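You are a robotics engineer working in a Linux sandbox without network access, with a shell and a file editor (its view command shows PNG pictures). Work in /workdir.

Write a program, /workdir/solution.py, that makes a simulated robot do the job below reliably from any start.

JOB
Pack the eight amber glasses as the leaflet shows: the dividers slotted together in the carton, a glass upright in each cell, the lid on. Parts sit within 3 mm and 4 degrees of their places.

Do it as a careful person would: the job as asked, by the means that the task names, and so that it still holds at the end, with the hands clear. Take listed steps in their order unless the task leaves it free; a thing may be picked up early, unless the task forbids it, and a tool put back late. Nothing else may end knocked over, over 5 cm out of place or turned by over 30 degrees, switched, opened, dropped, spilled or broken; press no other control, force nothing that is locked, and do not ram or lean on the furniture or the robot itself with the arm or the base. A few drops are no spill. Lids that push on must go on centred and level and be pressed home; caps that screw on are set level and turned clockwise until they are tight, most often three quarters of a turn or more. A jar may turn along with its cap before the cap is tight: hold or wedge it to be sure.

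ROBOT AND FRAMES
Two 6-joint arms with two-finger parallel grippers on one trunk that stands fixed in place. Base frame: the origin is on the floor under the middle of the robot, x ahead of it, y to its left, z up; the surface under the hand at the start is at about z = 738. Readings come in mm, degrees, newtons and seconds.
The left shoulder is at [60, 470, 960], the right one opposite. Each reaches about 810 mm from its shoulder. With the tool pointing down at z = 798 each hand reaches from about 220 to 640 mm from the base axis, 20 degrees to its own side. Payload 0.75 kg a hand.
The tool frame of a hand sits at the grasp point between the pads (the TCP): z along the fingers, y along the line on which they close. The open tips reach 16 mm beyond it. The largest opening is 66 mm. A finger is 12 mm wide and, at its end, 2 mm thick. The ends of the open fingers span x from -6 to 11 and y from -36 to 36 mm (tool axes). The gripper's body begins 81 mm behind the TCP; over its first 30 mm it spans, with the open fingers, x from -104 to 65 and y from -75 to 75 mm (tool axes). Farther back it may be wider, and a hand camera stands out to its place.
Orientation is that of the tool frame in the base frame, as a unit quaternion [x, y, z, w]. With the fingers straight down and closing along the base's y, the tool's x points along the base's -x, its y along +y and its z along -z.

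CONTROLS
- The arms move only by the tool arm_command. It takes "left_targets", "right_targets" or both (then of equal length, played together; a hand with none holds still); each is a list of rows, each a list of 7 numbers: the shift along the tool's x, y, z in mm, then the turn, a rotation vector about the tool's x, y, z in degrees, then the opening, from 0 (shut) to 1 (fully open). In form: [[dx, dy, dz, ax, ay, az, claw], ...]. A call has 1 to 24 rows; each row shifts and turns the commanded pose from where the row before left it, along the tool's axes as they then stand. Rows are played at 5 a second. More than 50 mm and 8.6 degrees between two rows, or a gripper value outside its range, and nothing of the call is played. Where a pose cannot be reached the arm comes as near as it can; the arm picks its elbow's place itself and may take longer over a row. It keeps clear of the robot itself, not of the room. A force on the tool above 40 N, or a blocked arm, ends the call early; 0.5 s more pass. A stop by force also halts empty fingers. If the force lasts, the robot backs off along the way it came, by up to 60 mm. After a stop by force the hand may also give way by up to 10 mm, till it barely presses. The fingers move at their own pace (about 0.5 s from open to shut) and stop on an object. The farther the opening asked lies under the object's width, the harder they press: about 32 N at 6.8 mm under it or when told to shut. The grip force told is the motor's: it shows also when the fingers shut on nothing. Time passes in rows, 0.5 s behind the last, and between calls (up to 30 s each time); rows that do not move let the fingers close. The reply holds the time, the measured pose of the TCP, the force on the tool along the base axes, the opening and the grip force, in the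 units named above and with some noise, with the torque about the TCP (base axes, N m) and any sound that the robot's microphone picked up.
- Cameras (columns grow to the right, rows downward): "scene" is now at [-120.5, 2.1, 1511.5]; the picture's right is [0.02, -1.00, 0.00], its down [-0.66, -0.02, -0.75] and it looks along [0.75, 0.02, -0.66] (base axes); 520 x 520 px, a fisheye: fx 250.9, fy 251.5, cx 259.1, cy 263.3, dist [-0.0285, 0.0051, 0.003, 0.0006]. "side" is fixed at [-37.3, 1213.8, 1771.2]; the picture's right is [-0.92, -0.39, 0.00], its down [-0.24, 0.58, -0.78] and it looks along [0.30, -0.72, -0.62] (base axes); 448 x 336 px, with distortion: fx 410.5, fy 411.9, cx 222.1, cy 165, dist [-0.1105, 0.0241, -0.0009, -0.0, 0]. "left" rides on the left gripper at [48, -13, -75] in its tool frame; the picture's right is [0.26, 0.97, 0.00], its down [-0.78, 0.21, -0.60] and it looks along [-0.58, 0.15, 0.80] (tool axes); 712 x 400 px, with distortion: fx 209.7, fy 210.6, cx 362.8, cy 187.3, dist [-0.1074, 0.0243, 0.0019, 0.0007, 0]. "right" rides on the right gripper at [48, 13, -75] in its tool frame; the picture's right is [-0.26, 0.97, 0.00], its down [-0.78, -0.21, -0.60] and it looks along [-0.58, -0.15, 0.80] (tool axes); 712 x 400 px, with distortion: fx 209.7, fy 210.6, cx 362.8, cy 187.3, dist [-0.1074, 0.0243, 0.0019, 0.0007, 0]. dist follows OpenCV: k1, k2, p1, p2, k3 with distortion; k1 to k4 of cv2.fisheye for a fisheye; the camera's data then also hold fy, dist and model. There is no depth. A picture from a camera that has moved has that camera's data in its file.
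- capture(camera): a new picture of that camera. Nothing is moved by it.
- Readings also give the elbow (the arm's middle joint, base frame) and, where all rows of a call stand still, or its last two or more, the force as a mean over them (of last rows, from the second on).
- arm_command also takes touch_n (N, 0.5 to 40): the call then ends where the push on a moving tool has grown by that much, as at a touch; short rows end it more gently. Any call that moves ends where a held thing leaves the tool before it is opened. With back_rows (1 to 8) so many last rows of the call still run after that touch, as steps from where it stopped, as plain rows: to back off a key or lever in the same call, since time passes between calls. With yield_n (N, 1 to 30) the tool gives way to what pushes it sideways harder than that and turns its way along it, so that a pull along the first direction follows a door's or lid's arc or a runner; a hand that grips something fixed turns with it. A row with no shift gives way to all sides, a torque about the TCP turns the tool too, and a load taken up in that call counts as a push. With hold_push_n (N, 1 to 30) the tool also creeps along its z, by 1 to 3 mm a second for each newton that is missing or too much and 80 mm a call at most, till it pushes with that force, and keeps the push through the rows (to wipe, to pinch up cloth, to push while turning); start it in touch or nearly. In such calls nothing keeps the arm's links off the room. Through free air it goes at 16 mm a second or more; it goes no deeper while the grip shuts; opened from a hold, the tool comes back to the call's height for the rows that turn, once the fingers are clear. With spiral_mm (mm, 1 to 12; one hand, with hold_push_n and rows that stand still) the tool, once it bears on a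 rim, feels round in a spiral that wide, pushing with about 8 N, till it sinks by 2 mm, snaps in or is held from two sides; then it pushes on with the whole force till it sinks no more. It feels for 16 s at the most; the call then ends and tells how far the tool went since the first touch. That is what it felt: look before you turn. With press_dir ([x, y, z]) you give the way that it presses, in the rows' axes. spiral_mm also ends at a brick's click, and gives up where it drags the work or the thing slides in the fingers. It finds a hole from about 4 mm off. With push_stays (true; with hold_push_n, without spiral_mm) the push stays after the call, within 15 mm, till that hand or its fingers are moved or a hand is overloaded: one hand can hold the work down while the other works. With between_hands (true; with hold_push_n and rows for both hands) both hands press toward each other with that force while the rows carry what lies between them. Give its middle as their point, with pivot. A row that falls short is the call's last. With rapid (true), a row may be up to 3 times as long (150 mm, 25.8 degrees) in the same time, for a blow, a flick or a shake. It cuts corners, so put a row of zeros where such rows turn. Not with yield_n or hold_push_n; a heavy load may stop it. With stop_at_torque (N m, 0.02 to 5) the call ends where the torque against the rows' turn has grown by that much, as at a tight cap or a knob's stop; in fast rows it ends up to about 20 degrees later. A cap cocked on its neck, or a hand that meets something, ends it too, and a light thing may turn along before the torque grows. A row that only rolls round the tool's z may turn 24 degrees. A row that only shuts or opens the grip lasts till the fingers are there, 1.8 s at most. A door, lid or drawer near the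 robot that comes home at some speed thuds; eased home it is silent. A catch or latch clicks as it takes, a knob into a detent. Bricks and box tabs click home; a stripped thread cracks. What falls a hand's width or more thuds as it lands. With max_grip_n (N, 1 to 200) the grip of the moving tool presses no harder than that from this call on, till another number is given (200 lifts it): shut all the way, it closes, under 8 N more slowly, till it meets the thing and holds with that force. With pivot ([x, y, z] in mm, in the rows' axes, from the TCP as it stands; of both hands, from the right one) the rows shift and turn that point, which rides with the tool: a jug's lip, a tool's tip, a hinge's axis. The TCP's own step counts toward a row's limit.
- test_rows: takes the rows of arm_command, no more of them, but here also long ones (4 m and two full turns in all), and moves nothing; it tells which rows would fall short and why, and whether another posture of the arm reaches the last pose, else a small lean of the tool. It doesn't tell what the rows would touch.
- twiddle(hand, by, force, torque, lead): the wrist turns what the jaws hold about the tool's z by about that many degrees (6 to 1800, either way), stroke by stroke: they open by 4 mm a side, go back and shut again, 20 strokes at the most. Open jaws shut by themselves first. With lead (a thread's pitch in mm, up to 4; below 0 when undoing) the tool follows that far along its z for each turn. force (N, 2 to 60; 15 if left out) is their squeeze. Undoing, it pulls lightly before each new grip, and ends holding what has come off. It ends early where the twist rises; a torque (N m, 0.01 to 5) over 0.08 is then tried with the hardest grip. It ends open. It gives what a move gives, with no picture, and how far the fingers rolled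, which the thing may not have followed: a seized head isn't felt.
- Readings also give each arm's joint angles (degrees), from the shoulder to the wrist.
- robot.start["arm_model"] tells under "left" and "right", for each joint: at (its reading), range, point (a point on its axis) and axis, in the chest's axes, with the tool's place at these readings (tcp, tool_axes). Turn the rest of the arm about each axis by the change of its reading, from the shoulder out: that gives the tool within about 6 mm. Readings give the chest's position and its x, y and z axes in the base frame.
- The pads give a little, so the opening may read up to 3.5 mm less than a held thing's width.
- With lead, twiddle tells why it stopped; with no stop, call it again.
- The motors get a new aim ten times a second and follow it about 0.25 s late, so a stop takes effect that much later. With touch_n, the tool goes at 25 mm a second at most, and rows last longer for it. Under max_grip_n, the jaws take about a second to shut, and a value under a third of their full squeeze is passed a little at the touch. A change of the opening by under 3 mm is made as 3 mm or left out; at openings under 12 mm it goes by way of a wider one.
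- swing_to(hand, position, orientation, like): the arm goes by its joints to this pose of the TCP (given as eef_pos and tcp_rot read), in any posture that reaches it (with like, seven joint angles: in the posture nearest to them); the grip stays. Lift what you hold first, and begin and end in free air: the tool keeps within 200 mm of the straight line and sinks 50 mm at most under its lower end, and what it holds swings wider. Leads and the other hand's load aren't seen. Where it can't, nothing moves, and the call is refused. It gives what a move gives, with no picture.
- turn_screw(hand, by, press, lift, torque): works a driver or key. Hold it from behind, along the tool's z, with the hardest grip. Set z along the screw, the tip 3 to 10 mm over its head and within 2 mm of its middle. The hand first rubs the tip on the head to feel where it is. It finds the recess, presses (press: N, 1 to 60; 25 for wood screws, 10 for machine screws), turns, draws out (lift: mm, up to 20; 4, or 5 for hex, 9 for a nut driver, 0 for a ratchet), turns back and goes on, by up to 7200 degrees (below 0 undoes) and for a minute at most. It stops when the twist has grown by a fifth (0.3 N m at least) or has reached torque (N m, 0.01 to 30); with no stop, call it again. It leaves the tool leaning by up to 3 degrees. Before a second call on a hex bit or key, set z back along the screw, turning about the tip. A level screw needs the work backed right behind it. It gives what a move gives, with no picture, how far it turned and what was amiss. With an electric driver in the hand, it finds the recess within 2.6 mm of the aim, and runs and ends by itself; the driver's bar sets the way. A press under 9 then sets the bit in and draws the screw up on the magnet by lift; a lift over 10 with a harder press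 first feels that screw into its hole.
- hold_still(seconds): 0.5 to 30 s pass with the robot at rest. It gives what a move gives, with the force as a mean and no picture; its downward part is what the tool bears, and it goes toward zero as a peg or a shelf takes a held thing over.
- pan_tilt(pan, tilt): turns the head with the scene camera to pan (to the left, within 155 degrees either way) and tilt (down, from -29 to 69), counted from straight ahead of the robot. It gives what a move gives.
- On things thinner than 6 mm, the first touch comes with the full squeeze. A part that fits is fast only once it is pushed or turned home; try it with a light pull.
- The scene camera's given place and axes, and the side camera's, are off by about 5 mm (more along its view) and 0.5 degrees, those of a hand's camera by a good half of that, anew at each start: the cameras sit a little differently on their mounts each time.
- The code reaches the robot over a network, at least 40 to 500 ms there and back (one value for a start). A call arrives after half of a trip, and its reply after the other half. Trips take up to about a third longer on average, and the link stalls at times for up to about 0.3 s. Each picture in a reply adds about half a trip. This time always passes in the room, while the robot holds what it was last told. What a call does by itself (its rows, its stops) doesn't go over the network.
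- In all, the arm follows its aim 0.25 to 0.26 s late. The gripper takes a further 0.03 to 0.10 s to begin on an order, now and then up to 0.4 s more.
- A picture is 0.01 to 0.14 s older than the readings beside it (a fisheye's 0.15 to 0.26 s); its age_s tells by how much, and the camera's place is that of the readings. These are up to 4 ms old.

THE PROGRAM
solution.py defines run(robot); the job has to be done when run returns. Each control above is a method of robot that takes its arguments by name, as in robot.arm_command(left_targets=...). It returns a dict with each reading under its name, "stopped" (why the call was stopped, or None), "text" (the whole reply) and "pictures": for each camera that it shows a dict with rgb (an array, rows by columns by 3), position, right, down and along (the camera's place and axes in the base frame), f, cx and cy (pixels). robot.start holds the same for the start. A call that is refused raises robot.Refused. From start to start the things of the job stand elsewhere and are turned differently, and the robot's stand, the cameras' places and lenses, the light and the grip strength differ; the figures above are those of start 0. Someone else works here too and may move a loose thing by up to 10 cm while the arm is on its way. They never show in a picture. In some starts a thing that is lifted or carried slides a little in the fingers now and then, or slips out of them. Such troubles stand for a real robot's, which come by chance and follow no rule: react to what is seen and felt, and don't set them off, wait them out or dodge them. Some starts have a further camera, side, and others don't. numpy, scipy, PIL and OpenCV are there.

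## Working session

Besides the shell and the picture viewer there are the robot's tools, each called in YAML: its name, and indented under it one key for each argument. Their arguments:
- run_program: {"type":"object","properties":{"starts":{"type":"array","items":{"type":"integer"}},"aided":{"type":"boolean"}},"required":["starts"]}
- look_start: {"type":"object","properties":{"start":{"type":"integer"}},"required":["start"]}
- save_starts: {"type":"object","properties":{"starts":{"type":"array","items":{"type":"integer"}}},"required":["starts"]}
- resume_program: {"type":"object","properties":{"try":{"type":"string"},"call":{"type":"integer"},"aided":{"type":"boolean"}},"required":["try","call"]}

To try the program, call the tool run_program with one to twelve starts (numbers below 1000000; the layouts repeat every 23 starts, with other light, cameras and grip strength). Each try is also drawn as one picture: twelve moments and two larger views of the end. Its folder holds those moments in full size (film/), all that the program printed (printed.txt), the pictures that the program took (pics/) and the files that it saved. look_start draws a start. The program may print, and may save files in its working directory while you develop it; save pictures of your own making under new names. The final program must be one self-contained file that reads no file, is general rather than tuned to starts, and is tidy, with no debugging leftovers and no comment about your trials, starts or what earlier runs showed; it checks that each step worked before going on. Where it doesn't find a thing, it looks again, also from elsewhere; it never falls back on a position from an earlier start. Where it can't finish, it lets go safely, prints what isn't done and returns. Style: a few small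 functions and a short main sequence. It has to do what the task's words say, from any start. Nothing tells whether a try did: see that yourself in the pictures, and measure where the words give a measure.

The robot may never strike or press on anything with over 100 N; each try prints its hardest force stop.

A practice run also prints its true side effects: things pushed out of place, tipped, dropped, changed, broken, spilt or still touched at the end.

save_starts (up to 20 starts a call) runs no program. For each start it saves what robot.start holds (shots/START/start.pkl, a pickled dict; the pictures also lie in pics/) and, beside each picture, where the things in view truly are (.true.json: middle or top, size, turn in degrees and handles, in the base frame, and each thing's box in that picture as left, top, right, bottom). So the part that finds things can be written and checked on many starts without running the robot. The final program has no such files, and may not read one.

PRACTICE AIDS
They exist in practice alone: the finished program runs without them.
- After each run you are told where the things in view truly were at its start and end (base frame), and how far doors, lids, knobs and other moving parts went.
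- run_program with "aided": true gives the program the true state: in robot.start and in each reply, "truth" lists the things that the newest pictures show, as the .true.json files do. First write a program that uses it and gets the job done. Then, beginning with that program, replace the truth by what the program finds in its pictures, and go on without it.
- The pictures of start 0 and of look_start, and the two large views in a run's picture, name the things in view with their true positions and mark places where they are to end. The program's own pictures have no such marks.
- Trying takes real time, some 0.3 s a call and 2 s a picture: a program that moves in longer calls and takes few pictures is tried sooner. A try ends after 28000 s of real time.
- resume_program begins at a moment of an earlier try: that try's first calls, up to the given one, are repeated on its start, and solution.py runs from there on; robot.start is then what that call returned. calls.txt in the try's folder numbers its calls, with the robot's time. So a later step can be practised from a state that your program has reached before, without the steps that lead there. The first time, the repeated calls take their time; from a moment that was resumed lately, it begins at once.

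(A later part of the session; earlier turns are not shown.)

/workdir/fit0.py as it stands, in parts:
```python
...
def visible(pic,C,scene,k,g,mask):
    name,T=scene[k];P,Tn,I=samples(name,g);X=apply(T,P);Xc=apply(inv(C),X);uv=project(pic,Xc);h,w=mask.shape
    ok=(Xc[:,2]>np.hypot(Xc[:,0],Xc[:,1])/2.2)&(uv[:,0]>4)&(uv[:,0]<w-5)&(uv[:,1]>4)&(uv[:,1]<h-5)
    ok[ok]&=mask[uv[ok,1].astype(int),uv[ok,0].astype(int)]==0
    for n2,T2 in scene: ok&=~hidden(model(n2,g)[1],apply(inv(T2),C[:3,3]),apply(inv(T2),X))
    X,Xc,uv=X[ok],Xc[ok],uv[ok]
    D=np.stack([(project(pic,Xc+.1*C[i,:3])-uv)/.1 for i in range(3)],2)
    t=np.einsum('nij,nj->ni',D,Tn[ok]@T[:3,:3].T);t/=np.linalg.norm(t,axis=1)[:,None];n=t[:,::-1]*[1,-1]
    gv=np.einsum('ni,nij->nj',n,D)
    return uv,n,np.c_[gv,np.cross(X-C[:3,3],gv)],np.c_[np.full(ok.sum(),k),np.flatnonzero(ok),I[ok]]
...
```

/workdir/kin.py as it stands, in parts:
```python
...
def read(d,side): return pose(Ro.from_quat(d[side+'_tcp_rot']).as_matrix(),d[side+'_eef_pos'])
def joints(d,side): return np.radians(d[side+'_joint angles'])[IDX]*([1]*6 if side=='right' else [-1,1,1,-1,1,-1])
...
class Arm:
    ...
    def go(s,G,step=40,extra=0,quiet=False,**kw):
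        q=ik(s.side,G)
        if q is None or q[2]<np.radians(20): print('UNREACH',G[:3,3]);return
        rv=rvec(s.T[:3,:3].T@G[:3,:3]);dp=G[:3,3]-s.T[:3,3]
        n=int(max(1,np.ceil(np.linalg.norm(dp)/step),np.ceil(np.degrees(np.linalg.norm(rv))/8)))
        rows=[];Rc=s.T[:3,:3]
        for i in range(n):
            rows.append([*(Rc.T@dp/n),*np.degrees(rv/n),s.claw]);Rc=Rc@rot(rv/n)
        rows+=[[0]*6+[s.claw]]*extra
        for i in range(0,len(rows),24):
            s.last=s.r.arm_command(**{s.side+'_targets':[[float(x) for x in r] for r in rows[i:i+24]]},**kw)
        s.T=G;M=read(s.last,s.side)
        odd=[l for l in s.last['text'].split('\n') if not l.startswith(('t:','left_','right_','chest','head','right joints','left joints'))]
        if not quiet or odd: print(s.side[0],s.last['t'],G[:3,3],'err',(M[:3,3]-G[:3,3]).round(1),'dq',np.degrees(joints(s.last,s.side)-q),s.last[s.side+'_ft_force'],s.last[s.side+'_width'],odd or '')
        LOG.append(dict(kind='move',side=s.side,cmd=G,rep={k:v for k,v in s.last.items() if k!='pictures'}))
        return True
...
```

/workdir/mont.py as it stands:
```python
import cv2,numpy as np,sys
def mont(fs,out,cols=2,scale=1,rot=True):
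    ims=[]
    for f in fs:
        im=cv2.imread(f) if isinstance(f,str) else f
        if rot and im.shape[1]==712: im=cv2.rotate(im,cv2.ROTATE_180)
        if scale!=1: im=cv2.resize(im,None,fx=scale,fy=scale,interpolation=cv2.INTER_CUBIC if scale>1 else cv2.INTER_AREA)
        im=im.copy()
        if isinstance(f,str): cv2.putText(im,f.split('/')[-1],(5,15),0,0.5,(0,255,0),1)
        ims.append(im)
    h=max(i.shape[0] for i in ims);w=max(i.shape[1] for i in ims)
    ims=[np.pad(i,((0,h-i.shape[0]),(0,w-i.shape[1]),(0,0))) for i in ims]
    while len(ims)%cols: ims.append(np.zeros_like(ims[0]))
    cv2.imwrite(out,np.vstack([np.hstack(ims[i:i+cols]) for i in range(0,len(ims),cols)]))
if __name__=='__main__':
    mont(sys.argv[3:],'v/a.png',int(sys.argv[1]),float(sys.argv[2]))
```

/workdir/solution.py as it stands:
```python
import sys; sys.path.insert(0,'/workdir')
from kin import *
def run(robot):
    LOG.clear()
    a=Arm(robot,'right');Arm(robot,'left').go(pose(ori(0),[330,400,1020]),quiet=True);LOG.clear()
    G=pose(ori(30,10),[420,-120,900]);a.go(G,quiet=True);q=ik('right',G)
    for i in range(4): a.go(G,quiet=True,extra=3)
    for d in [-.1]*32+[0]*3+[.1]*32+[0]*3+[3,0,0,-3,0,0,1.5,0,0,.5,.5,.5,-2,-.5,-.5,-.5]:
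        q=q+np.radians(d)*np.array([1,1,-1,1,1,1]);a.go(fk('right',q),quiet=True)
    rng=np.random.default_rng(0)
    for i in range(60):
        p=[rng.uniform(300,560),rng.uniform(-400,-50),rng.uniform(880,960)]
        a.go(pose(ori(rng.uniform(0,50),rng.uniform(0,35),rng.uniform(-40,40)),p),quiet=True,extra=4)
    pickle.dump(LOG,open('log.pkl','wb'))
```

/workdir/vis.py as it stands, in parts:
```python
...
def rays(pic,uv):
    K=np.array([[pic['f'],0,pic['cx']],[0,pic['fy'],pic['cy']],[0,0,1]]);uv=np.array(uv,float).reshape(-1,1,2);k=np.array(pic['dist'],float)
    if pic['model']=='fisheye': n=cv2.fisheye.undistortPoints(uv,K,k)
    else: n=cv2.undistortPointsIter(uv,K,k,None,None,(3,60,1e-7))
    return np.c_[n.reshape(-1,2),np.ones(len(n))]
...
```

```bash
cd /workdir; df -h . | tail -1; mkdir -p src
cat > src/a_geometry.py <<'E'
"""Packs eight glasses as the leaflet shows: long divider, short dividers, two rows of glasses, lid.

The edges of the known parts are matched in every picture. One Kalman filter keeps the places of
the parts together with the errors of the arms and cameras, so each look also calibrates the robot.
Lengths are in mm, angles in radians, poses are 4 x 4 matrices.
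"""
import itertools

import cv2
import numpy as np
from scipy.linalg import block_diag, eigh
from scipy.ndimage import gaussian_filter1d, maximum_filter
from scipy.spatial import ConvexHull
from scipy.spatial.transform import Rotation

# ---------------------------------------------------------------- geometry

DEG = np.pi / 180
DOWN = np.diag([-1.0, 1.0, -1.0])
norm = np.linalg.norm


def rot(vector):
    return cv2.Rodrigues(np.array(vector, float))[0]


def rot_y(angle):
    return rot([0, angle, 0])


def rot_z(angle):
    return rot([0, 0, angle])


def rotvec(R):
    return Rotation.from_matrix(R).as_rotvec()


def pose(place=(0, 0, 0), R=None):
    T = np.eye(4)
    T[:3, 3] = place
    if R is not None:
        T[:3, :3] = R
    return T


def flat(x, y, yaw=0.0, z=0.0):
    return pose([x, y, z], rot_z(yaw))


def inv(T):
    return pose(-T[:3, 3] @ T[:3, :3], T[:3, :3].T)


def apply(T, points):
    return np.asarray(points) @ T[:3, :3].T + T[:3, 3]


def twist(six):
    return pose(six[:3], rot(six[3:]))


def untwist(T):
    return np.r_[T[:3, 3], rotvec(T[:3, :3])]


def raised(T, height):
    return pose([0, 0, height]) @ T


def wrap(angle, period=2 * np.pi):
    return (angle + period / 2) % period - period / 2


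def bearing(vector):
    return np.arctan2(vector[1], vector[0])


def lean(T):
    return np.arccos(np.clip(T[2, 2], -1, 1))


def spread(shift, degrees):
    """Standard deviations of a pose along and about its own axes."""
    return np.r_[np.ones(3) * shift, np.ones(3) * degrees * DEG]
E
cat > src/b_shapes.py <<'E'
# ---------------------------------------------------------------- shapes

BACK, TOP, WALL, AMBER, ROBOT = range(5)        # what a line of sight can end on
FLOOR, RIM, LEDGE = 4.5, 59.8, 26.7             # heights in the carton
GLASS_HEIGHT, GLASS_FOOT, GLASS_RIM = 80.0, 17.0, 21.0
DIVIDER_HEIGHT, PITCH = 52.0, 60.0
LID_HEIGHT, HANDLE_TOP = 63.5, 88.8


def corners(a, b, z, x=0, y=0):
    return [(x + a, y + b, z), (x - a, y + b, z), (x - a, y - b, z), (x + a, y - b, z)]


def box(a, b, low, high, x=0, y=0):
    return corners(a, b, low, x, y) + corners(a, b, high, x, y)


def loop(points):
    return list(zip(points, points[1:] + points[:1]))


def box_lines(a, b, low, high):
    under, over = corners(a, b, low), corners(a, b, high)
    return loop(under) + loop(over) + list(zip(under, over))


def plate(profile, half):
    return [(x, y, z) for y in (half, -half) for x, z in profile]


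def plate_lines(profile, half):
    points, n = plate(profile, half), len(profile)
    return loop(points[:n]) + loop(points[n:]) + list(zip(points[:n], points[n:]))


def circle(radius, z, angles):
    return np.c_[radius * np.cos(angles), radius * np.sin(angles), np.full(len(angles), z)]


def along(lines, step):
    """Points and directions at even steps along line segments."""
    points, directions = [np.zeros((0, 3))], [np.zeros((0, 3))]
    for a, b in np.array(lines, float):
        n = max(1, round(norm(b - a) / step))
        points.append(a + np.outer((np.arange(n) + 0.5) / n, b - a))
        directions.append(np.tile((b - a) / norm(b - a), (n, 1)))
    return np.vstack(points), np.vstack(directions)


class Shape:
    """A union of convex solids, and the edges of it that show in a picture."""

    def __init__(self, solids, lines=(), tones=None, step=3.0):
        self.solids = [np.array(solid, float) for solid in solids]
        self.planes = [np.unique(ConvexHull(s).equations.round(4), axis=0) for s in self.solids]
        self.tones = tones or [WALL] * len(solids)
        self.step = step
        self.points, self.directions = along(lines, step)
        self.vertices = np.vstack(self.solids)
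        self.middle = (self.vertices.min(0) + self.vertices.max(0)) / 2
        self.radius = norm(self.vertices - self.middle, axis=1).max()

    def edges(self, eye):
        return self.points, self.directions

    def distance(self, points):
        return np.min([(points @ p[:, :3].T + p[:, 3]).max(-1) for p in self.planes], axis=0)

    def cast(self, eye, rays):
        """For each solid: how far along each ray it is met, the normal there, and its tone."""
        for planes, tone in zip(self.planes, self.tones):
            rate = rays @ planes[:, :3].T + 1e-9
            t = -(planes[:, :3] @ eye + planes[:, 3] + 0.15) / rate
            enter = np.where(rate < 0, t, -np.inf)
            first, last = enter.max(1), np.where(rate > 0, t, np.inf).min(1)
            yield np.where((first < last) & (first > 0), first, np.inf), planes[enter.argmax(1), :3], tone


class Tumbler(Shape):
    """A glass: its outline depends on where it is seen from."""

    def __init__(self):
        angles = np.arange(12) * 30 * DEG
        rings = circle(GLASS_FOOT, 0, angles), circle(GLASS_RIM, GLASS_HEIGHT, angles)
        super().__init__([np.vstack(rings)], list(zip(*rings)), [AMBER], step=2.0)

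    def edges(self, eye):
        angles = np.arange(60) * 6 * DEG
        radius = GLASS_FOOT + (GLASS_RIM - GLASS_FOOT) * eye[2] / GLASS_HEIGHT
        half = np.arccos(min(1.0, radius / (norm(eye[:2]) + 1e-6)))
        near = np.abs(wrap(angles - bearing(eye))) < half
        ring = np.where(near[:, None], circle(GLASS_FOOT, 0, angles), circle(GLASS_RIM, GLASS_HEIGHT, angles))
        sides = bearing(eye) + np.array([-half, half] if half else [])
        points, directions = along(list(zip(circle(GLASS_FOOT, 0, sides),
                                            circle(GLASS_RIM, GLASS_HEIGHT, sides))), self.step)
        return np.vstack([ring, points]), np.vstack([circle(1, 0, angles + 90 * DEG), directions])


def carton_shape():
    inner, neck, band, bevel = (119.3, 59.1), (122.6, 62.2), (127.5, 67.3), 57.4
    solids = [box(*band, 0, FLOOR)]
    for rings in ([(inner, 0), (inner, RIM), (neck, bevel), (neck, 0)],
                  [(inner, 0), (inner, LEDGE), (band, LEDGE), (band, 0)]):
        sides = zip(*[loop(corners(*size, z)) for size, z in rings])
        solids += [np.reshape(side, (-1, 3)) for side in sides]
    return Shape(solids, box_lines(*band, 0, LEDGE) + box_lines(*neck, LEDGE, bevel)
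                 + loop(corners(*inner, RIM)) + loop(corners(*inner, FLOOR)))


def divider_shape(half, slots, open_up):
    def level(depth):
        return DIVIDER_HEIGHT - depth if open_up else depth

    mouth, bevel, root, back = (level(depth) for depth in (0, 4, 26.5, DIVIDER_HEIGHT))
    tabs, left = [], [(-half, root), (-half, mouth)]
    for x in slots:
        tabs.append(left + [(x - 5.5, mouth), (x - 2.6, bevel), (x - 2.6, root)])
        left = [(x + 2.6, root), (x + 2.6, bevel), (x + 5.5, mouth)]
    tabs.append(left + [(half, mouth), (half, root)])
    spine = [(half, back), (-half, back)]
    solids = tabs + [spine + [(-half, root), (half, root)]]
    return Shape([plate(s, 2.05) for s in solids], plate_lines(sum(tabs, []) + spine, 2.05), step=2.0)


def lid_shape():
    bar = box(32, 8.6, HANDLE_TOP - 8, HANDLE_TOP)
    legs = [plate([(32 * s, HANDLE_TOP), (28 * s, HANDLE_TOP - 8), (38 * s, LID_HEIGHT), (47 * s, LID_HEIGHT)], 8.6)
            for s in (1, -1)]
    return Shape([box(127.5, 67.2, 0, LID_HEIGHT), bar, *legs],
                 box_lines(127.5, 67.2, 0, LID_HEIGHT) + loop(corners(28, 8.6, HANDLE_TOP))[::2],
                 [WALL, BACK, BACK, BACK])


def finger_shape(side):
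    tip = [(5, 0.4, 15.9), (-4.6, 0.3, 15.7), (5, 2, 15.9), (-4.6, 2, 15.7)]
    knee = [(16.6, 5.4, -39), (16.5, 23.7, -36.6), (-21, 23.7, -36.6), (-25.5, 7.3, -51)]
    heel = [(x, y, z) for x, z in ((24, -46), (23, -56), (-26, -58)) for y in (7, 26)]
    solids = [tip + knee, knee + heel, box(20, 11, -85, -58, -3, 19)]
    lines = np.array([(tip[0], tip[1]), (tip[1], knee[3]), (tip[2], knee[1])])
    return Shape([np.array(s) * [1, side, 1] for s in solids], lines * [1, side, 1], [ROBOT] * 3, step=1.0)


def robot_shape(*solids):
    return Shape(solids, tones=[ROBOT] * len(solids))


CARTON, LID, GLASS = carton_shape(), lid_shape(), Tumbler()
LONG, SHORT = divider_shape(117.15, (-PITCH, 0, PITCH), True), divider_shape(57.3, (0,), False)
BLOCK = Shape([box(40, 64, 0, 22)], box_lines(40, 64, 0, 22))
E
cat > src/c_belief.py <<'E'
# ---------------------------------------------------------------- what is known


class Belief:
    """Mean and covariance of the small corrections to all frames."""

    def __init__(self):
        self.x, self.P, self.frames = np.zeros(0), np.zeros((0, 0)), []

    def add(self, frame, sigma):
        self.frames.append(frame)
        self.x = np.r_[self.x, np.zeros(len(sigma))]
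        self.P = block_diag(self.P, np.diag(np.square(sigma)))
        return np.arange(len(self.x) - len(sigma), len(self.x))

    def relation(self, a, b):
        """The pose of frame b in frame a, and its derivative by the corrections, in b's axes."""
        seen = b.seen_from(a)
        back, slope = inv(seen), np.zeros((6, len(self.x)))
        for frame in set(a.chain()) ^ set(b.chain()):
            for i in frame.index:
                self.x[i] += 1e-3
                slope[:, i] = untwist(back @ b.seen_from(a)) / 1e-3
                self.x[i] -= 1e-3
        return seen, slope

    def fuse(self, a, b, measured, information):
        """Takes in a measurement of the pose of b in a."""
        before = self.x.copy()
        for _ in range(2):
            seen, G = self.relation(a, b)
            gain = self.P @ G.T @ np.linalg.solve(np.eye(6) + information @ G @ self.P @ G.T, information)
            self.x = before + gain @ (untwist(inv(seen) @ measured) + G @ (self.x - before))
        self.P = self.P - gain @ G @ self.P
        self.P = (self.P + self.P.T) / 2


class Frame:
    """A part, link or camera: a pose on its parent, known to within a spread."""

    def __init__(self, belief, parent, anchor, sigma=(), shape=None):
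        self.belief, self.parent, self.anchor, self.shape = belief, parent, anchor, shape
        self.index = belief.add(self, sigma)

    def local(self):
        return self.anchor @ twist(self.belief.x[self.index]) if len(self.index) else self.anchor

    def pose(self):
        return self.parent.pose() @ self.local() if self.parent else self.local()

    def seen_from(self, other):
        return inv(other.pose()) @ self.pose()

    def chain(self):
        return [self] + (self.parent.chain() if self.parent else [])

    def loosen(self, sigma, keep=1.0):
        """Allows for a move of this size that nobody saw."""
        i, belief = self.index, self.belief
        belief.x[i] *= keep
        belief.P[i] *= keep
        belief.P[:, i] *= keep
        belief.P[i, i] += np.square(sigma)

    def attach(self, parent, sigma, anchor=None):
        self.anchor = self.seen_from(parent) if anchor is None else anchor
        self.parent = parent
        self.loosen(sigma, keep=0.0)
E
cat > src/d_view.py <<'E'
# ---------------------------------------------------------------- pictures


def warmth(rgb):
    """High on card and amber glass, about zero on the table."""
    return (rgb[..., 0] - rgb[..., 2]) / (rgb.sum(-1) + 20)


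def ramp(value, low, high):
    return np.clip((value - low) / (high - low), 0, 1)


def agreement(tone, other, colour, other_colour):
    """How well the colours beside an edge suit the surfaces that should be there."""
    tone, other = tone[:, None], other[:, None]
    warm = (tone != BACK) & (tone != ROBOT)
    warmer = ramp(warmth(colour) - warmth(other_colour), 0.0, 0.05)
    brighter = colour.sum(-1) > other_colour.sum(-1)
    fit = np.where(warm, ramp(warmth(colour), 0.03, np.where(tone == AMBER, 0.08, 0.12)), 1.0)
    fit *= np.where(warm & (other == BACK), warmer * (1 - 0.6 * ramp(warmth(other_colour), 0.1, 0.2)), 1.0)
    fit *= np.where((tone == TOP) & (other == WALL) & ~brighter, 0.35, 1.0)
    return fit * ~((tone == ROBOT) & brighter)


def climb(A, offsets, weights, share, start, widths, tries):
    """The most likely pose, in units of its spread, given the edges found beside each model point."""
    Z = start + np.random.default_rng(0).normal(size=(tries, 6)) * (np.arange(tries) > 0)[:, None]
    outer = (A[:, :, None] * A[:, None, :]).reshape(-1, 36)
    for width in widths:
        for _ in range(3):
            miss = offsets - ((Z - start) @ A.T)[..., None]
            hit = weights * np.exp(-0.5 * (miss / width) ** 2)
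            miss = np.take_along_axis(miss, hit.argmax(2)[..., None], 2)[..., 0]
            hit = hit.max(2)
            W = share * hit / (hit + 0.15) / width ** 2
            H = (W @ outer).reshape(-1, 6, 6) + np.eye(6)
            Z = Z + np.linalg.solve(H, ((W * miss) @ A - Z)[..., None])[..., 0]
        best = np.argsort(0.5 * (Z ** 2).sum(1) - hit @ share)[:max(1, len(Z) // 3)]
        Z = Z[best]
    return Z[0], hit[best[0]], H[best[0]] - np.eye(6)


class View:
    """One picture, and the matching of known shapes in it."""

    def __init__(self, picture, camera):
        self.lens, self.camera, self.belief = picture, camera, camera.belief
        self.image = picture["rgb"].astype(np.float32)

    def project(self, points):
        lens, k = self.lens, self.lens["dist"]
        depth = np.maximum(points[..., 2], 1e-3)
        x, y = points[..., 0] / depth, points[..., 1] / depth
        r2 = x * x + y * y + 1e-12
        if lens["model"] == "fisheye":
            angle = np.arctan(np.sqrt(r2))
            scale = angle * np.polyval([*k[::-1], 1], angle ** 2) / np.sqrt(r2)
            u, v = x * scale, y * scale
        else:
            scale = np.polyval([k[4], k[1], k[0], 1], r2)
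            u = x * scale + 2 * k[2] * x * y + k[3] * (r2 + 2 * x * x)
            v = y * scale + 2 * k[3] * x * y + k[2] * (r2 + 2 * y * y)
        return np.stack([lens["f"] * u + lens["cx"], lens["fy"] * v + lens["cy"]], -1)

    def colours(self, pixels):
        return cv2.remap(self.image, pixels.astype(np.float32), None, cv2.INTER_LINEAR,
                         borderMode=cv2.BORDER_REPLICATE)

    def scene(self):
        return {frame: frame.seen_from(self.camera) for frame in self.belief.frames if frame.shape}

    def cast(self, scene, rays):
        """How far along each ray the first known surface lies, and its tone."""
        up = self.camera.pose()[2, :3]
        depth, tones = np.full(len(rays), np.inf), np.full(len(rays), BACK)
        units = rays / norm(rays, axis=1)[:, None]
        for frame, T in scene.items():
            middle = apply(T, frame.shape.middle)
            near = np.flatnonzero(middle @ middle - (units @ middle) ** 2 < frame.shape.radius ** 2)
            for t, normals, tone in frame.shape.cast(inv(T)[:3, 3], rays[near] @ T[:3, :3]) if len(near) else ():
                first = t < depth[near]
                depth[near[first]] = t[first]
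                tones[near[first]] = np.where((tone == WALL) & (normals[first] @ (up @ T[:3, :3]) > 0.5), TOP, tone)
        return depth, tones

    def outline(self, scene, thing, spacing):
        """Visible edge points: pixel, normal, its derivative by the pose, length, tones on both sides."""
        T = scene[thing]
        local, directions = thing.shape.edges(inv(T)[:3, 3])
        points = apply(T, local)
        pixels = self.project(points)
        slope = np.stack([self.project(points + 0.1 * axis) - pixels for axis in np.eye(3)], 2) / 0.1
        tangents = np.einsum("nij,nj->ni", slope, directions @ T[:3, :3].T)
        lengths = norm(tangents, axis=1) + 1e-9
        normals = tangents[:, ::-1] * [1, -1] / lengths[:, None]
        inside = (points[:, 2] > norm(points[:, :2], axis=1) / 2.0) & np.all(
            (pixels > 4) & (pixels < np.array(self.image.shape[1::-1]) - 5), axis=1)
        lengths = lengths * thing.shape.step * inside
        keep = np.diff(np.cumsum(lengths) // spacing, prepend=0) > 0
        local, points, pixels, slope, normals = (a[keep] for a in (local, points, pixels, slope, normals))
        aside = np.einsum("nij,nj->ni", np.linalg.pinv(slope), normals)
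        depth, tones = self.cast(scene, np.vstack([points + aside * px for px in (0, -1.2, 1.2, -5, 5)]))
        tones = tones.reshape(5, -1)
        seen = depth[:len(points)] > 1
        if ROBOT not in thing.shape.tones:
            seen &= np.all(tones != ROBOT, axis=0)
        push = np.einsum("ni,nij->nj", normals, slope) @ T[:3, :3]
        return [a[seen] for a in (pixels, normals, np.c_[push, np.cross(local, push)],
                                  np.maximum(lengths[keep], spacing), tones[1], tones[2])]

    def crossings(self, pixels, normals, before, after, reach):
        """The clearest edges within reach along each normal: their offsets and weights."""
        steps = np.arange(-reach - 4, reach + 4.1, 0.5)
        line = pixels[:, None] + steps[:, None] * normals[:, None]
        colours = np.mean([self.colours(line + i * normals[:, None, ::-1] * [-1, 1]) for i in range(-2, 3)], 0)
        change = 2 * norm(gaussian_filter1d(colours, 1.4, axis=1, order=1), axis=2)
        low, high = np.roll(colours, 3, 1), np.roll(colours, -3, 1)
        left, right = np.roll(change, 1, 1), np.roll(change, -1, 1)
        weights = ((change > left) & (change >= right) & (np.abs(steps) <= reach)) * change ** 2 / (change ** 2 + 30)
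        weights *= agreement(before, after, low, high) * agreement(after, before, high, low)
        offsets = steps + 0.25 * (left - right) / np.minimum(left + right - 2 * change, -1e-6)
        best = np.argsort(-weights, 1)[:, :3 + reach // 8]
        return np.take_along_axis(offsets, best, 1), np.take_along_axis(weights, best, 1)

    def match(self, thing):
        """Fits a thing's edges. Gives the share of them that was found, its pose and the information."""
        expected, G = self.belief.relation(self.camera, thing)
        L = np.linalg.cholesky(G @ self.belief.P @ G.T + np.diag(spread(0.15, 0.05) ** 2))
        scene, z = self.scene(), np.zeros(6)
        for stage, spacing in enumerate((5, 3, 3)):
            scene[thing] = expected @ twist(L @ z)
            pixels, normals, J, lengths, before, after = self.outline(scene, thing, spacing)
            if len(pixels) < 6:
                return 0.0, expected, np.zeros((6, 6))
            doubt = np.percentile(norm(J @ L, axis=1), 80)
            reach = int(np.clip(doubt * (3, 0.6, 0)[stage] + 4, 4, 60))
            widths = np.geomspace(max(1.3, reach / 5), max(0.9, reach / 20), 4 - stage)
            share = lengths / 3 * np.where(before == after, 0.3, 1.0)
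            offsets, weights = self.crossings(pixels, normals, before, after, reach)
            z, hit, H = climb(J @ L, offsets, weights, share, z, widths, 1 if stage == 2 else 2 * reach)
        shift = J[:, :3] / norm(J[:, :3], axis=1)[:, None]
        mean, ballast = hit @ share / share.sum(), 0.04 * share.sum() * np.eye(3)
        support = eigh((shift.T * share * hit) @ shift + mean * ballast, (shift.T * share) @ shift + ballast)[0][0]
        H = H + 1e-3 * np.eye(6)
        measured = expected @ twist(L @ (z + np.linalg.solve(H + 0.5 * np.eye(6), z)))
        noise = L @ np.linalg.inv(H) @ L.T * (1 + share.sum() / 60) + np.diag(spread(0.1, 0.03) ** 2)
        self.trace = pixels, hit  #DEV
        return support, measured, np.linalg.inv(noise)

    def find(self, thing, needed=0.4):
        """Updates the belief from a thing's edges; false if it isn't about where it should be."""
        support, measured, information = self.match(thing)
        if support >= needed:
            self.belief.fuse(self.camera, thing, measured, information)
        return support >= needed
E
cat > src/e_arm.py <<'E'
# ---------------------------------------------------------------- arms

UPPER_ARM, FOREARM, HAND = np.array([59.55, 0, 300.0]), 300.0, 199.8
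FULL_OPENING = 66.0
LOWEST = np.array([-100, -80, 28, -150, 16, -165]) * DEG     # the joints' working range
HIGHEST = np.array([100, 66, 168, 150, 118, 165]) * DEG


class Trouble(Exception):
    """A step did not go as planned."""


def forward(q):
    """Poses of the upper arm, the forearm and the tool, from the shoulder."""
    upper = rot_z(q[0]) @ rot_y(q[1])
    fore = upper @ rot_y(q[2])
    tool = fore @ rot_z(q[3]) @ rot_y(q[4]) @ rot_z(q[5])
    elbow = upper @ UPPER_ARM
    return pose(R=upper), pose(elbow, fore), pose(elbow + FOREARM * fore[:, 2] + HAND * tool[:, 2], tool)


def backward(T):
    """Joint angles for a tool pose; the elbow comes out straight where it is too far."""
    wrist = T[:3, 3] - HAND * T[:3, 2]
    upper, crook = norm(UPPER_ARM), np.arctan2(UPPER_ARM[0], UPPER_ARM[2])
    bend = np.arccos(np.clip((wrist @ wrist - upper ** 2 - FOREARM ** 2) / (2 * upper * FOREARM), -1, 1))
    shoulder = (np.arctan2(norm(wrist[:2]), wrist[2]) - crook
                - np.arctan2(FOREARM * np.sin(bend), upper + FOREARM * np.cos(bend)))
    M = (rot_z(bearing(wrist)) @ rot_y(shoulder + bend + crook)).T @ T[:3, :3]
    return np.array([bearing(wrist), shoulder, bend + crook,
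                     bearing(M[:, 2]), lean(M), np.arctan2(M[2, 1], -M[2, 0])])


def camera_pose(picture):
    axes = np.array([picture["right"], picture["down"], picture["along"]]).T
    return pose(picture["position"], rot(rotvec(axes)))


class Joints(Frame):
    """The tool on its shoulder. Its corrections are the joints' offsets and their sag."""

    def __init__(self, belief, shoulder):
        super().__init__(belief, shoulder, None, np.array([0.8, 1.2, 1.2, 2.5, 2.5, 2.5, 0.5, 0.5, 0.5]) * DEG)
        self.read = np.zeros(6)

    def error(self, q):
        x = self.belief.x[self.index]
        upper, fore, hand = np.sin([q[1] + 0.2, q[1] + q[2], q[1] + q[2] + q[4] * np.cos(q[3])])
        return x[:6] + [0, x[6] * (upper + 0.6 * fore), x[7] * fore, 0, x[8] * hand, 0]

    def local(self):
        return forward(self.read + self.error(self.read))[2]


class Friction:
    """How far each joint's command has to lead it: a bias, and a dead band on the side it moves to."""

    def __init__(self):
        self.terms = np.array([[0, 0.3, 0.2, 0, 0, 0], [0.15, 0.85, 0.4, 0.15, 0.2, 0.2]]).T * DEG
        self.P = np.array([np.diag([0.3, s]) ** 2 for s in (0.04, 0.15, 0.1, 0.04, 0.05, 0.05)]) * DEG ** 2
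        self.way = np.zeros(6)

    def lead(self, step):
        self.way = np.where(np.abs(step) > 0.03 * DEG, np.sign(step), self.way)
        self.P[:, 0, 0] += 0.02 * DEG * np.abs(step).max()
        return self.terms[:, 0] + self.terms[:, 1] * self.way

    def learn(self, shortfall):
        self.P += np.diag([0.08, 0.01]) ** 2 * DEG ** 2
        h = np.c_[np.ones(6), self.way]
        Ph = np.einsum("nij,nj->ni", self.P, h)
        gain = Ph / ((Ph * h).sum(1) + (0.1 * DEG) ** 2)[:, None]
        self.terms += gain * shortfall[:, None]
        self.P -= gain[:, :, None] * Ph[:, None, :]


class Arm:
    """One arm with its gripper and camera. Goals are true tool poses in the base frame."""

    def __init__(self, robot, belief, side):
        self.robot, self.side, self.sign = robot, side, 1 if side == "right" else -1
        self.shoulder = np.add(robot.start["chest position"], robot.start["arm_model"][side]["point"][1])
        self.base = Frame(belief, None, pose(self.shoulder), spread(1.0, 0.2))
        self.joints = Joints(belief, self.base)
        flange = Frame(belief, self.joints, pose(), spread(1.5, 0.4))
        self.tool = Frame(belief, flange, pose(), spread(0.4, 0.1), robot_shape(
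            box(22, 75, -105, -81), box(25, 25, -215, -105), box(45, 36, -150, -104, -60),
            box(13, 12, -100, -77, 53, 13 * self.sign)))
        self.links = [Frame(belief, self.base, pose(), shape=robot_shape(solid))
                      for solid in (box(55, 35, 0, 325, 30), box(28, 35, -25, 325))]
        self.fingers = [Frame(belief, self.tool, pose(), shape=finger_shape(s)) for s in (1, -1)]
        self.friction, self.opening, self.load = Friction(), FULL_OPENING, None
        self.note(robot.start)
        self.command, self.aim = self.reading, self.joints.read
        mount = inv(self.reading) @ camera_pose(robot.start["pictures"][side])
        self.camera = Frame(belief, self.tool, mount, spread([2.5, 2.5, 4.5], 0.35))

    def note(self, reply):
        """Takes in the readings, refining the rounded joint angles by the tool's pose."""
        self.reply, self.width = reply, reply[self.side + "_width"]
        self.reading = pose(reply[self.side + "_eef_pos"],
                            Rotation.from_quat(reply[self.side + "_tcp_rot"]).as_matrix())
        q = np.delete(reply[self.side + "_joint angles"], 2) * DEG * [self.sign, 1, 1, self.sign, 1, self.sign]
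        tool = forward(q)[2]
        turn = rot(rotvec(self.reading[:3, :3] @ tool[:3, :3].T) / 2)
        self.joints.read = backward(pose(self.reading[:3, 3] - self.shoulder, turn @ tool[:3, :3]))
        for link, T in zip(self.links, forward(q)):
            link.anchor = T
        for finger, s in zip(self.fingers, (1, -1)):
            finger.anchor = pose([0, s * self.width / 2, 0])

    def angles(self, goal):
        q = backward(inv(self.base.pose()) @ goal @ inv(self.tool.parent.local() @ self.tool.local()))
        return q - self.joints.error(q - self.joints.error(q))

    def margin(self, goal):
        """The angle by which the joints stay within their working range at a goal."""
        q = backward(pose(-self.shoulder) @ goal)
        return np.minimum(q - LOWEST, HIGHEST - q).min()

    def between(self, a, b, step):
        """Poses on a straight line. The turn about the upright goes the way that the wrist allows."""
        ends = []
        for T in (a, b):
            R, out = T[:3, :3] @ DOWN, bearing(T[:3, 3] - self.shoulder)
            yaw = out + wrap(np.arctan2(R[1, 0] - R[0, 1], R[0, 0] + R[1, 1]) - out)
            ends.append(np.r_[T[:3, 3], yaw, rotvec(rot_z(-yaw) @ R)])
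        change = ends[1] - ends[0]
        n = int(max(norm(change[:3]) / step, (abs(change[3]) + norm(change[4:])) / (7 * DEG))) + 1
        return [pose(v[:3], rot_z(v[3]) @ rot(v[4:])) for v in np.linspace(*ends, n + 1)[1:]]

    def play(self, commands, **options):
        for first in range(0, len(commands), 24):
            rows = []
            for T in commands[first:first + 24]:
                step = untwist(inv(self.command) @ T)
                rows.append([*step[:3].tolist(), *(step[3:] / DEG).tolist(), float(self.opening / FULL_OPENING)])
                self.command = T
            self.note(self.robot.arm_command(**{self.side + "_targets": rows}, **options))
            if self.reply["stopped"] or "out of reach" in self.reply["text"]:
                self.command, self.aim, self.friction = self.reading, self.joints.read, Friction()
                raise Trouble(f"the {self.side} arm was stopped: {self.reply['stopped'] or 'out of reach'}")

    def move(self, *goals, step=35.0, free=True):
        """Goes through the goals in straight lines; free means that it ends touching nothing."""
        start = self.tool.pose()
        path = [T for a, b in zip((start,) + goals, goals) for T in self.between(a, b, step)]
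        commands, last = [], self.joints.read
        for T in path:
            self.aim = self.angles(T)
            commands.append(pose(self.shoulder) @ forward(self.aim + self.friction.lead(self.aim - last))[2])
            last = self.aim
        gone = untwist(inv(start) @ goals[-1])
        keep = np.exp(-norm(gone[:3]) / 400 - norm(gone[3:]))
        self.tool.loosen(spread(0.5, 0.12) * np.sqrt(1 - keep ** 2), keep)
        self.play(commands + commands[-1:])
        if free:
            self.friction.learn(self.aim - self.joints.read)

    def settle(self, goal, point=(0, 0, 0), within=0.6):
        """Corrects until a point that rides with the tool is over its place."""
        for _ in range(6):
            miss = apply(self.tool.pose(), point) - apply(goal, point)
            if norm(miss * [1, 1, 0.4]) < within:
                break
            self.move(goal, step=10)

    def grip(self, opening, **options):
        self.opening = opening
        self.play([self.command] * 3, **options)

    def look(self):
        return View(self.robot.capture(camera=self.side)["pictures"][self.side], self.camera)
E
cat > build.py <<'E'
import glob,sys
src='\n\n'.join(open(f).read() for f in sorted(glob.glob('/workdir/src/*.py')))
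open('/workdir/core.py','w').write(src)
if 'final' in sys.argv:
    open('/workdir/solution.py','w').write(''.join(l for l in src.splitlines(True) if '#DEV' not in l))
E
python3 build.py
cat > t1.py <<'E'
from core import *
import pickle,time
from mont import mont
np.set_printoptions(precision=2,suppress=True,linewidth=200)
class R: pass
def draw(v,tr,s=2):
    im=cv2.resize(v.lens['rgb'][...,::-1],None,fx=s,fy=s,interpolation=cv2.INTER_CUBIC)
    for px,h in tr:
        for p,k in zip(px,h): cv2.circle(im,tuple(((p+.5)*s).astype(int)),1,(0,255,0) if k>.25 else (255,0,255),-1)
    return im
if __name__=='__main__':
  for side in('left','right'):
    X=[];S=[];ims=[]
    for s in range(26):
        r=R();r.start=pickle.load(open(f'shots/{s}/start.pkl','rb'));b=Belief();a=Arm(r,b,side)
        v=View(r.start['pictures'][side],a.camera);tr=[]
        for f in a.fingers[::-a.sign]:
            S.append(v.match(f)[0]);v.find(f);tr.append(v.trace)
        X.append(untwist(a.camera.local()@inv(a.camera.anchor))*[1,1,1,57,57,57]);ims.append(draw(v,tr)[200:720,380:1150])
    print(np.mean(X,0),np.std(X,0),np.array(S))
  mont(ims[:2],'v/a.png',2)
E
export OPENBLAS_NUM_THREADS=1; time python3 t1.py
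```

```text
/dev/vda        252G  1.9G   80G   3% /
[-2.92  0.56 -3.78  0.29 -1.08  0.17] [2.83 1.62 3.53 0.24 0.23 0.35] [0.86 0.73 0.82 0.73 0.82 0.67 0.9  0.43 0.91 0.7  0.93 0.7  0.9  0.75 0.89 0.72 0.8  0.69 0.9  0.73 0.9  0.54 0.94 0.74 0.9  0.77 0.94 0.73 0.93 0.73 0.9  0.7  0.9  0.71 0.9  0.69 0.89 0.37 0.93
 0.72 0.9  0.49 0.88 0.54 0.92 0.72 0.92 0.51 0.9  0.37 0.84 0.74]
[-2.19  0.69 -4.92 -0.25 -1.18 -0.24] [2.24 1.72 2.84 0.13 0.12 0.19] [0.9  0.73 0.94 0.68 0.88 0.79 0.9  0.71 0.91 0.78 0.91 0.75 0.89 0.77 0.87 0.78 0.87 0.79 0.9  0.76 0.9  0.77 0.89 0.76 0.81 0.56 0.87 0.77 0.89 0.77 0.95 0.74 0.9  0.77 0.85 0.76 0.77 0.78 0.88
 0.74 0.92 0.79 0.94 0.77 0.9  0.74 0.93 0.71 0.92 0.74 0.82 0.84]
real	0m5.431s
user	0m5.188s
sys	0m0.158s
```

View /workdir/v/a.png

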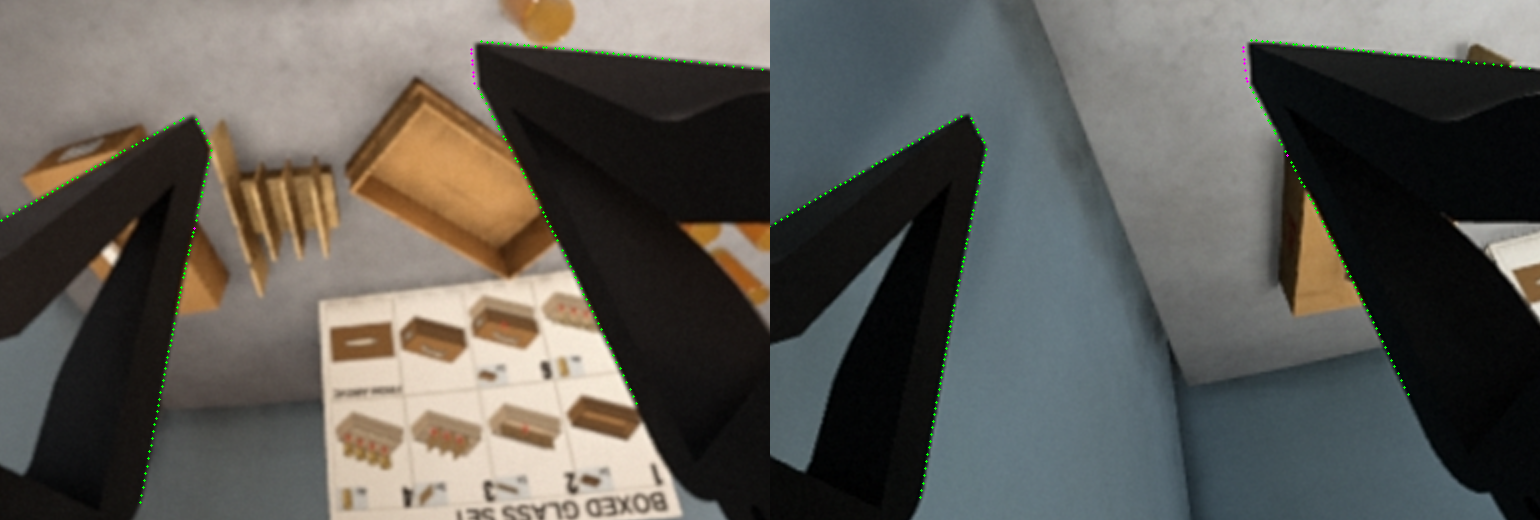

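```bash
cd /workdir && ls && cat build.py && wc -l src/*.py
```

```text
__pycache__
build.py
core.py
e1.py
e2.py
e3.py
e4.py
f2.pkl
fit0.py
kin.py
mont.py
pics
runs
shots
solution.py
src
start0
t1.py
v
vis.py
import glob,sys
src='\n\n'.join(open(f).read() for f in sorted(glob.glob('/workdir/src/*.py')))
open('/workdir/core.py','w').write(src)
if 'final' in sys.argv:
    open('/workdir/solution.py','w').write(''.join(l for l in src.splitlines(True) if '#DEV' not in l))
   85 src/a_geometry.py
  149 src/b_shapes.py
   68 src/c_belief.py
  155 src/d_view.py
  173 src/e_arm.py
  630 total
```

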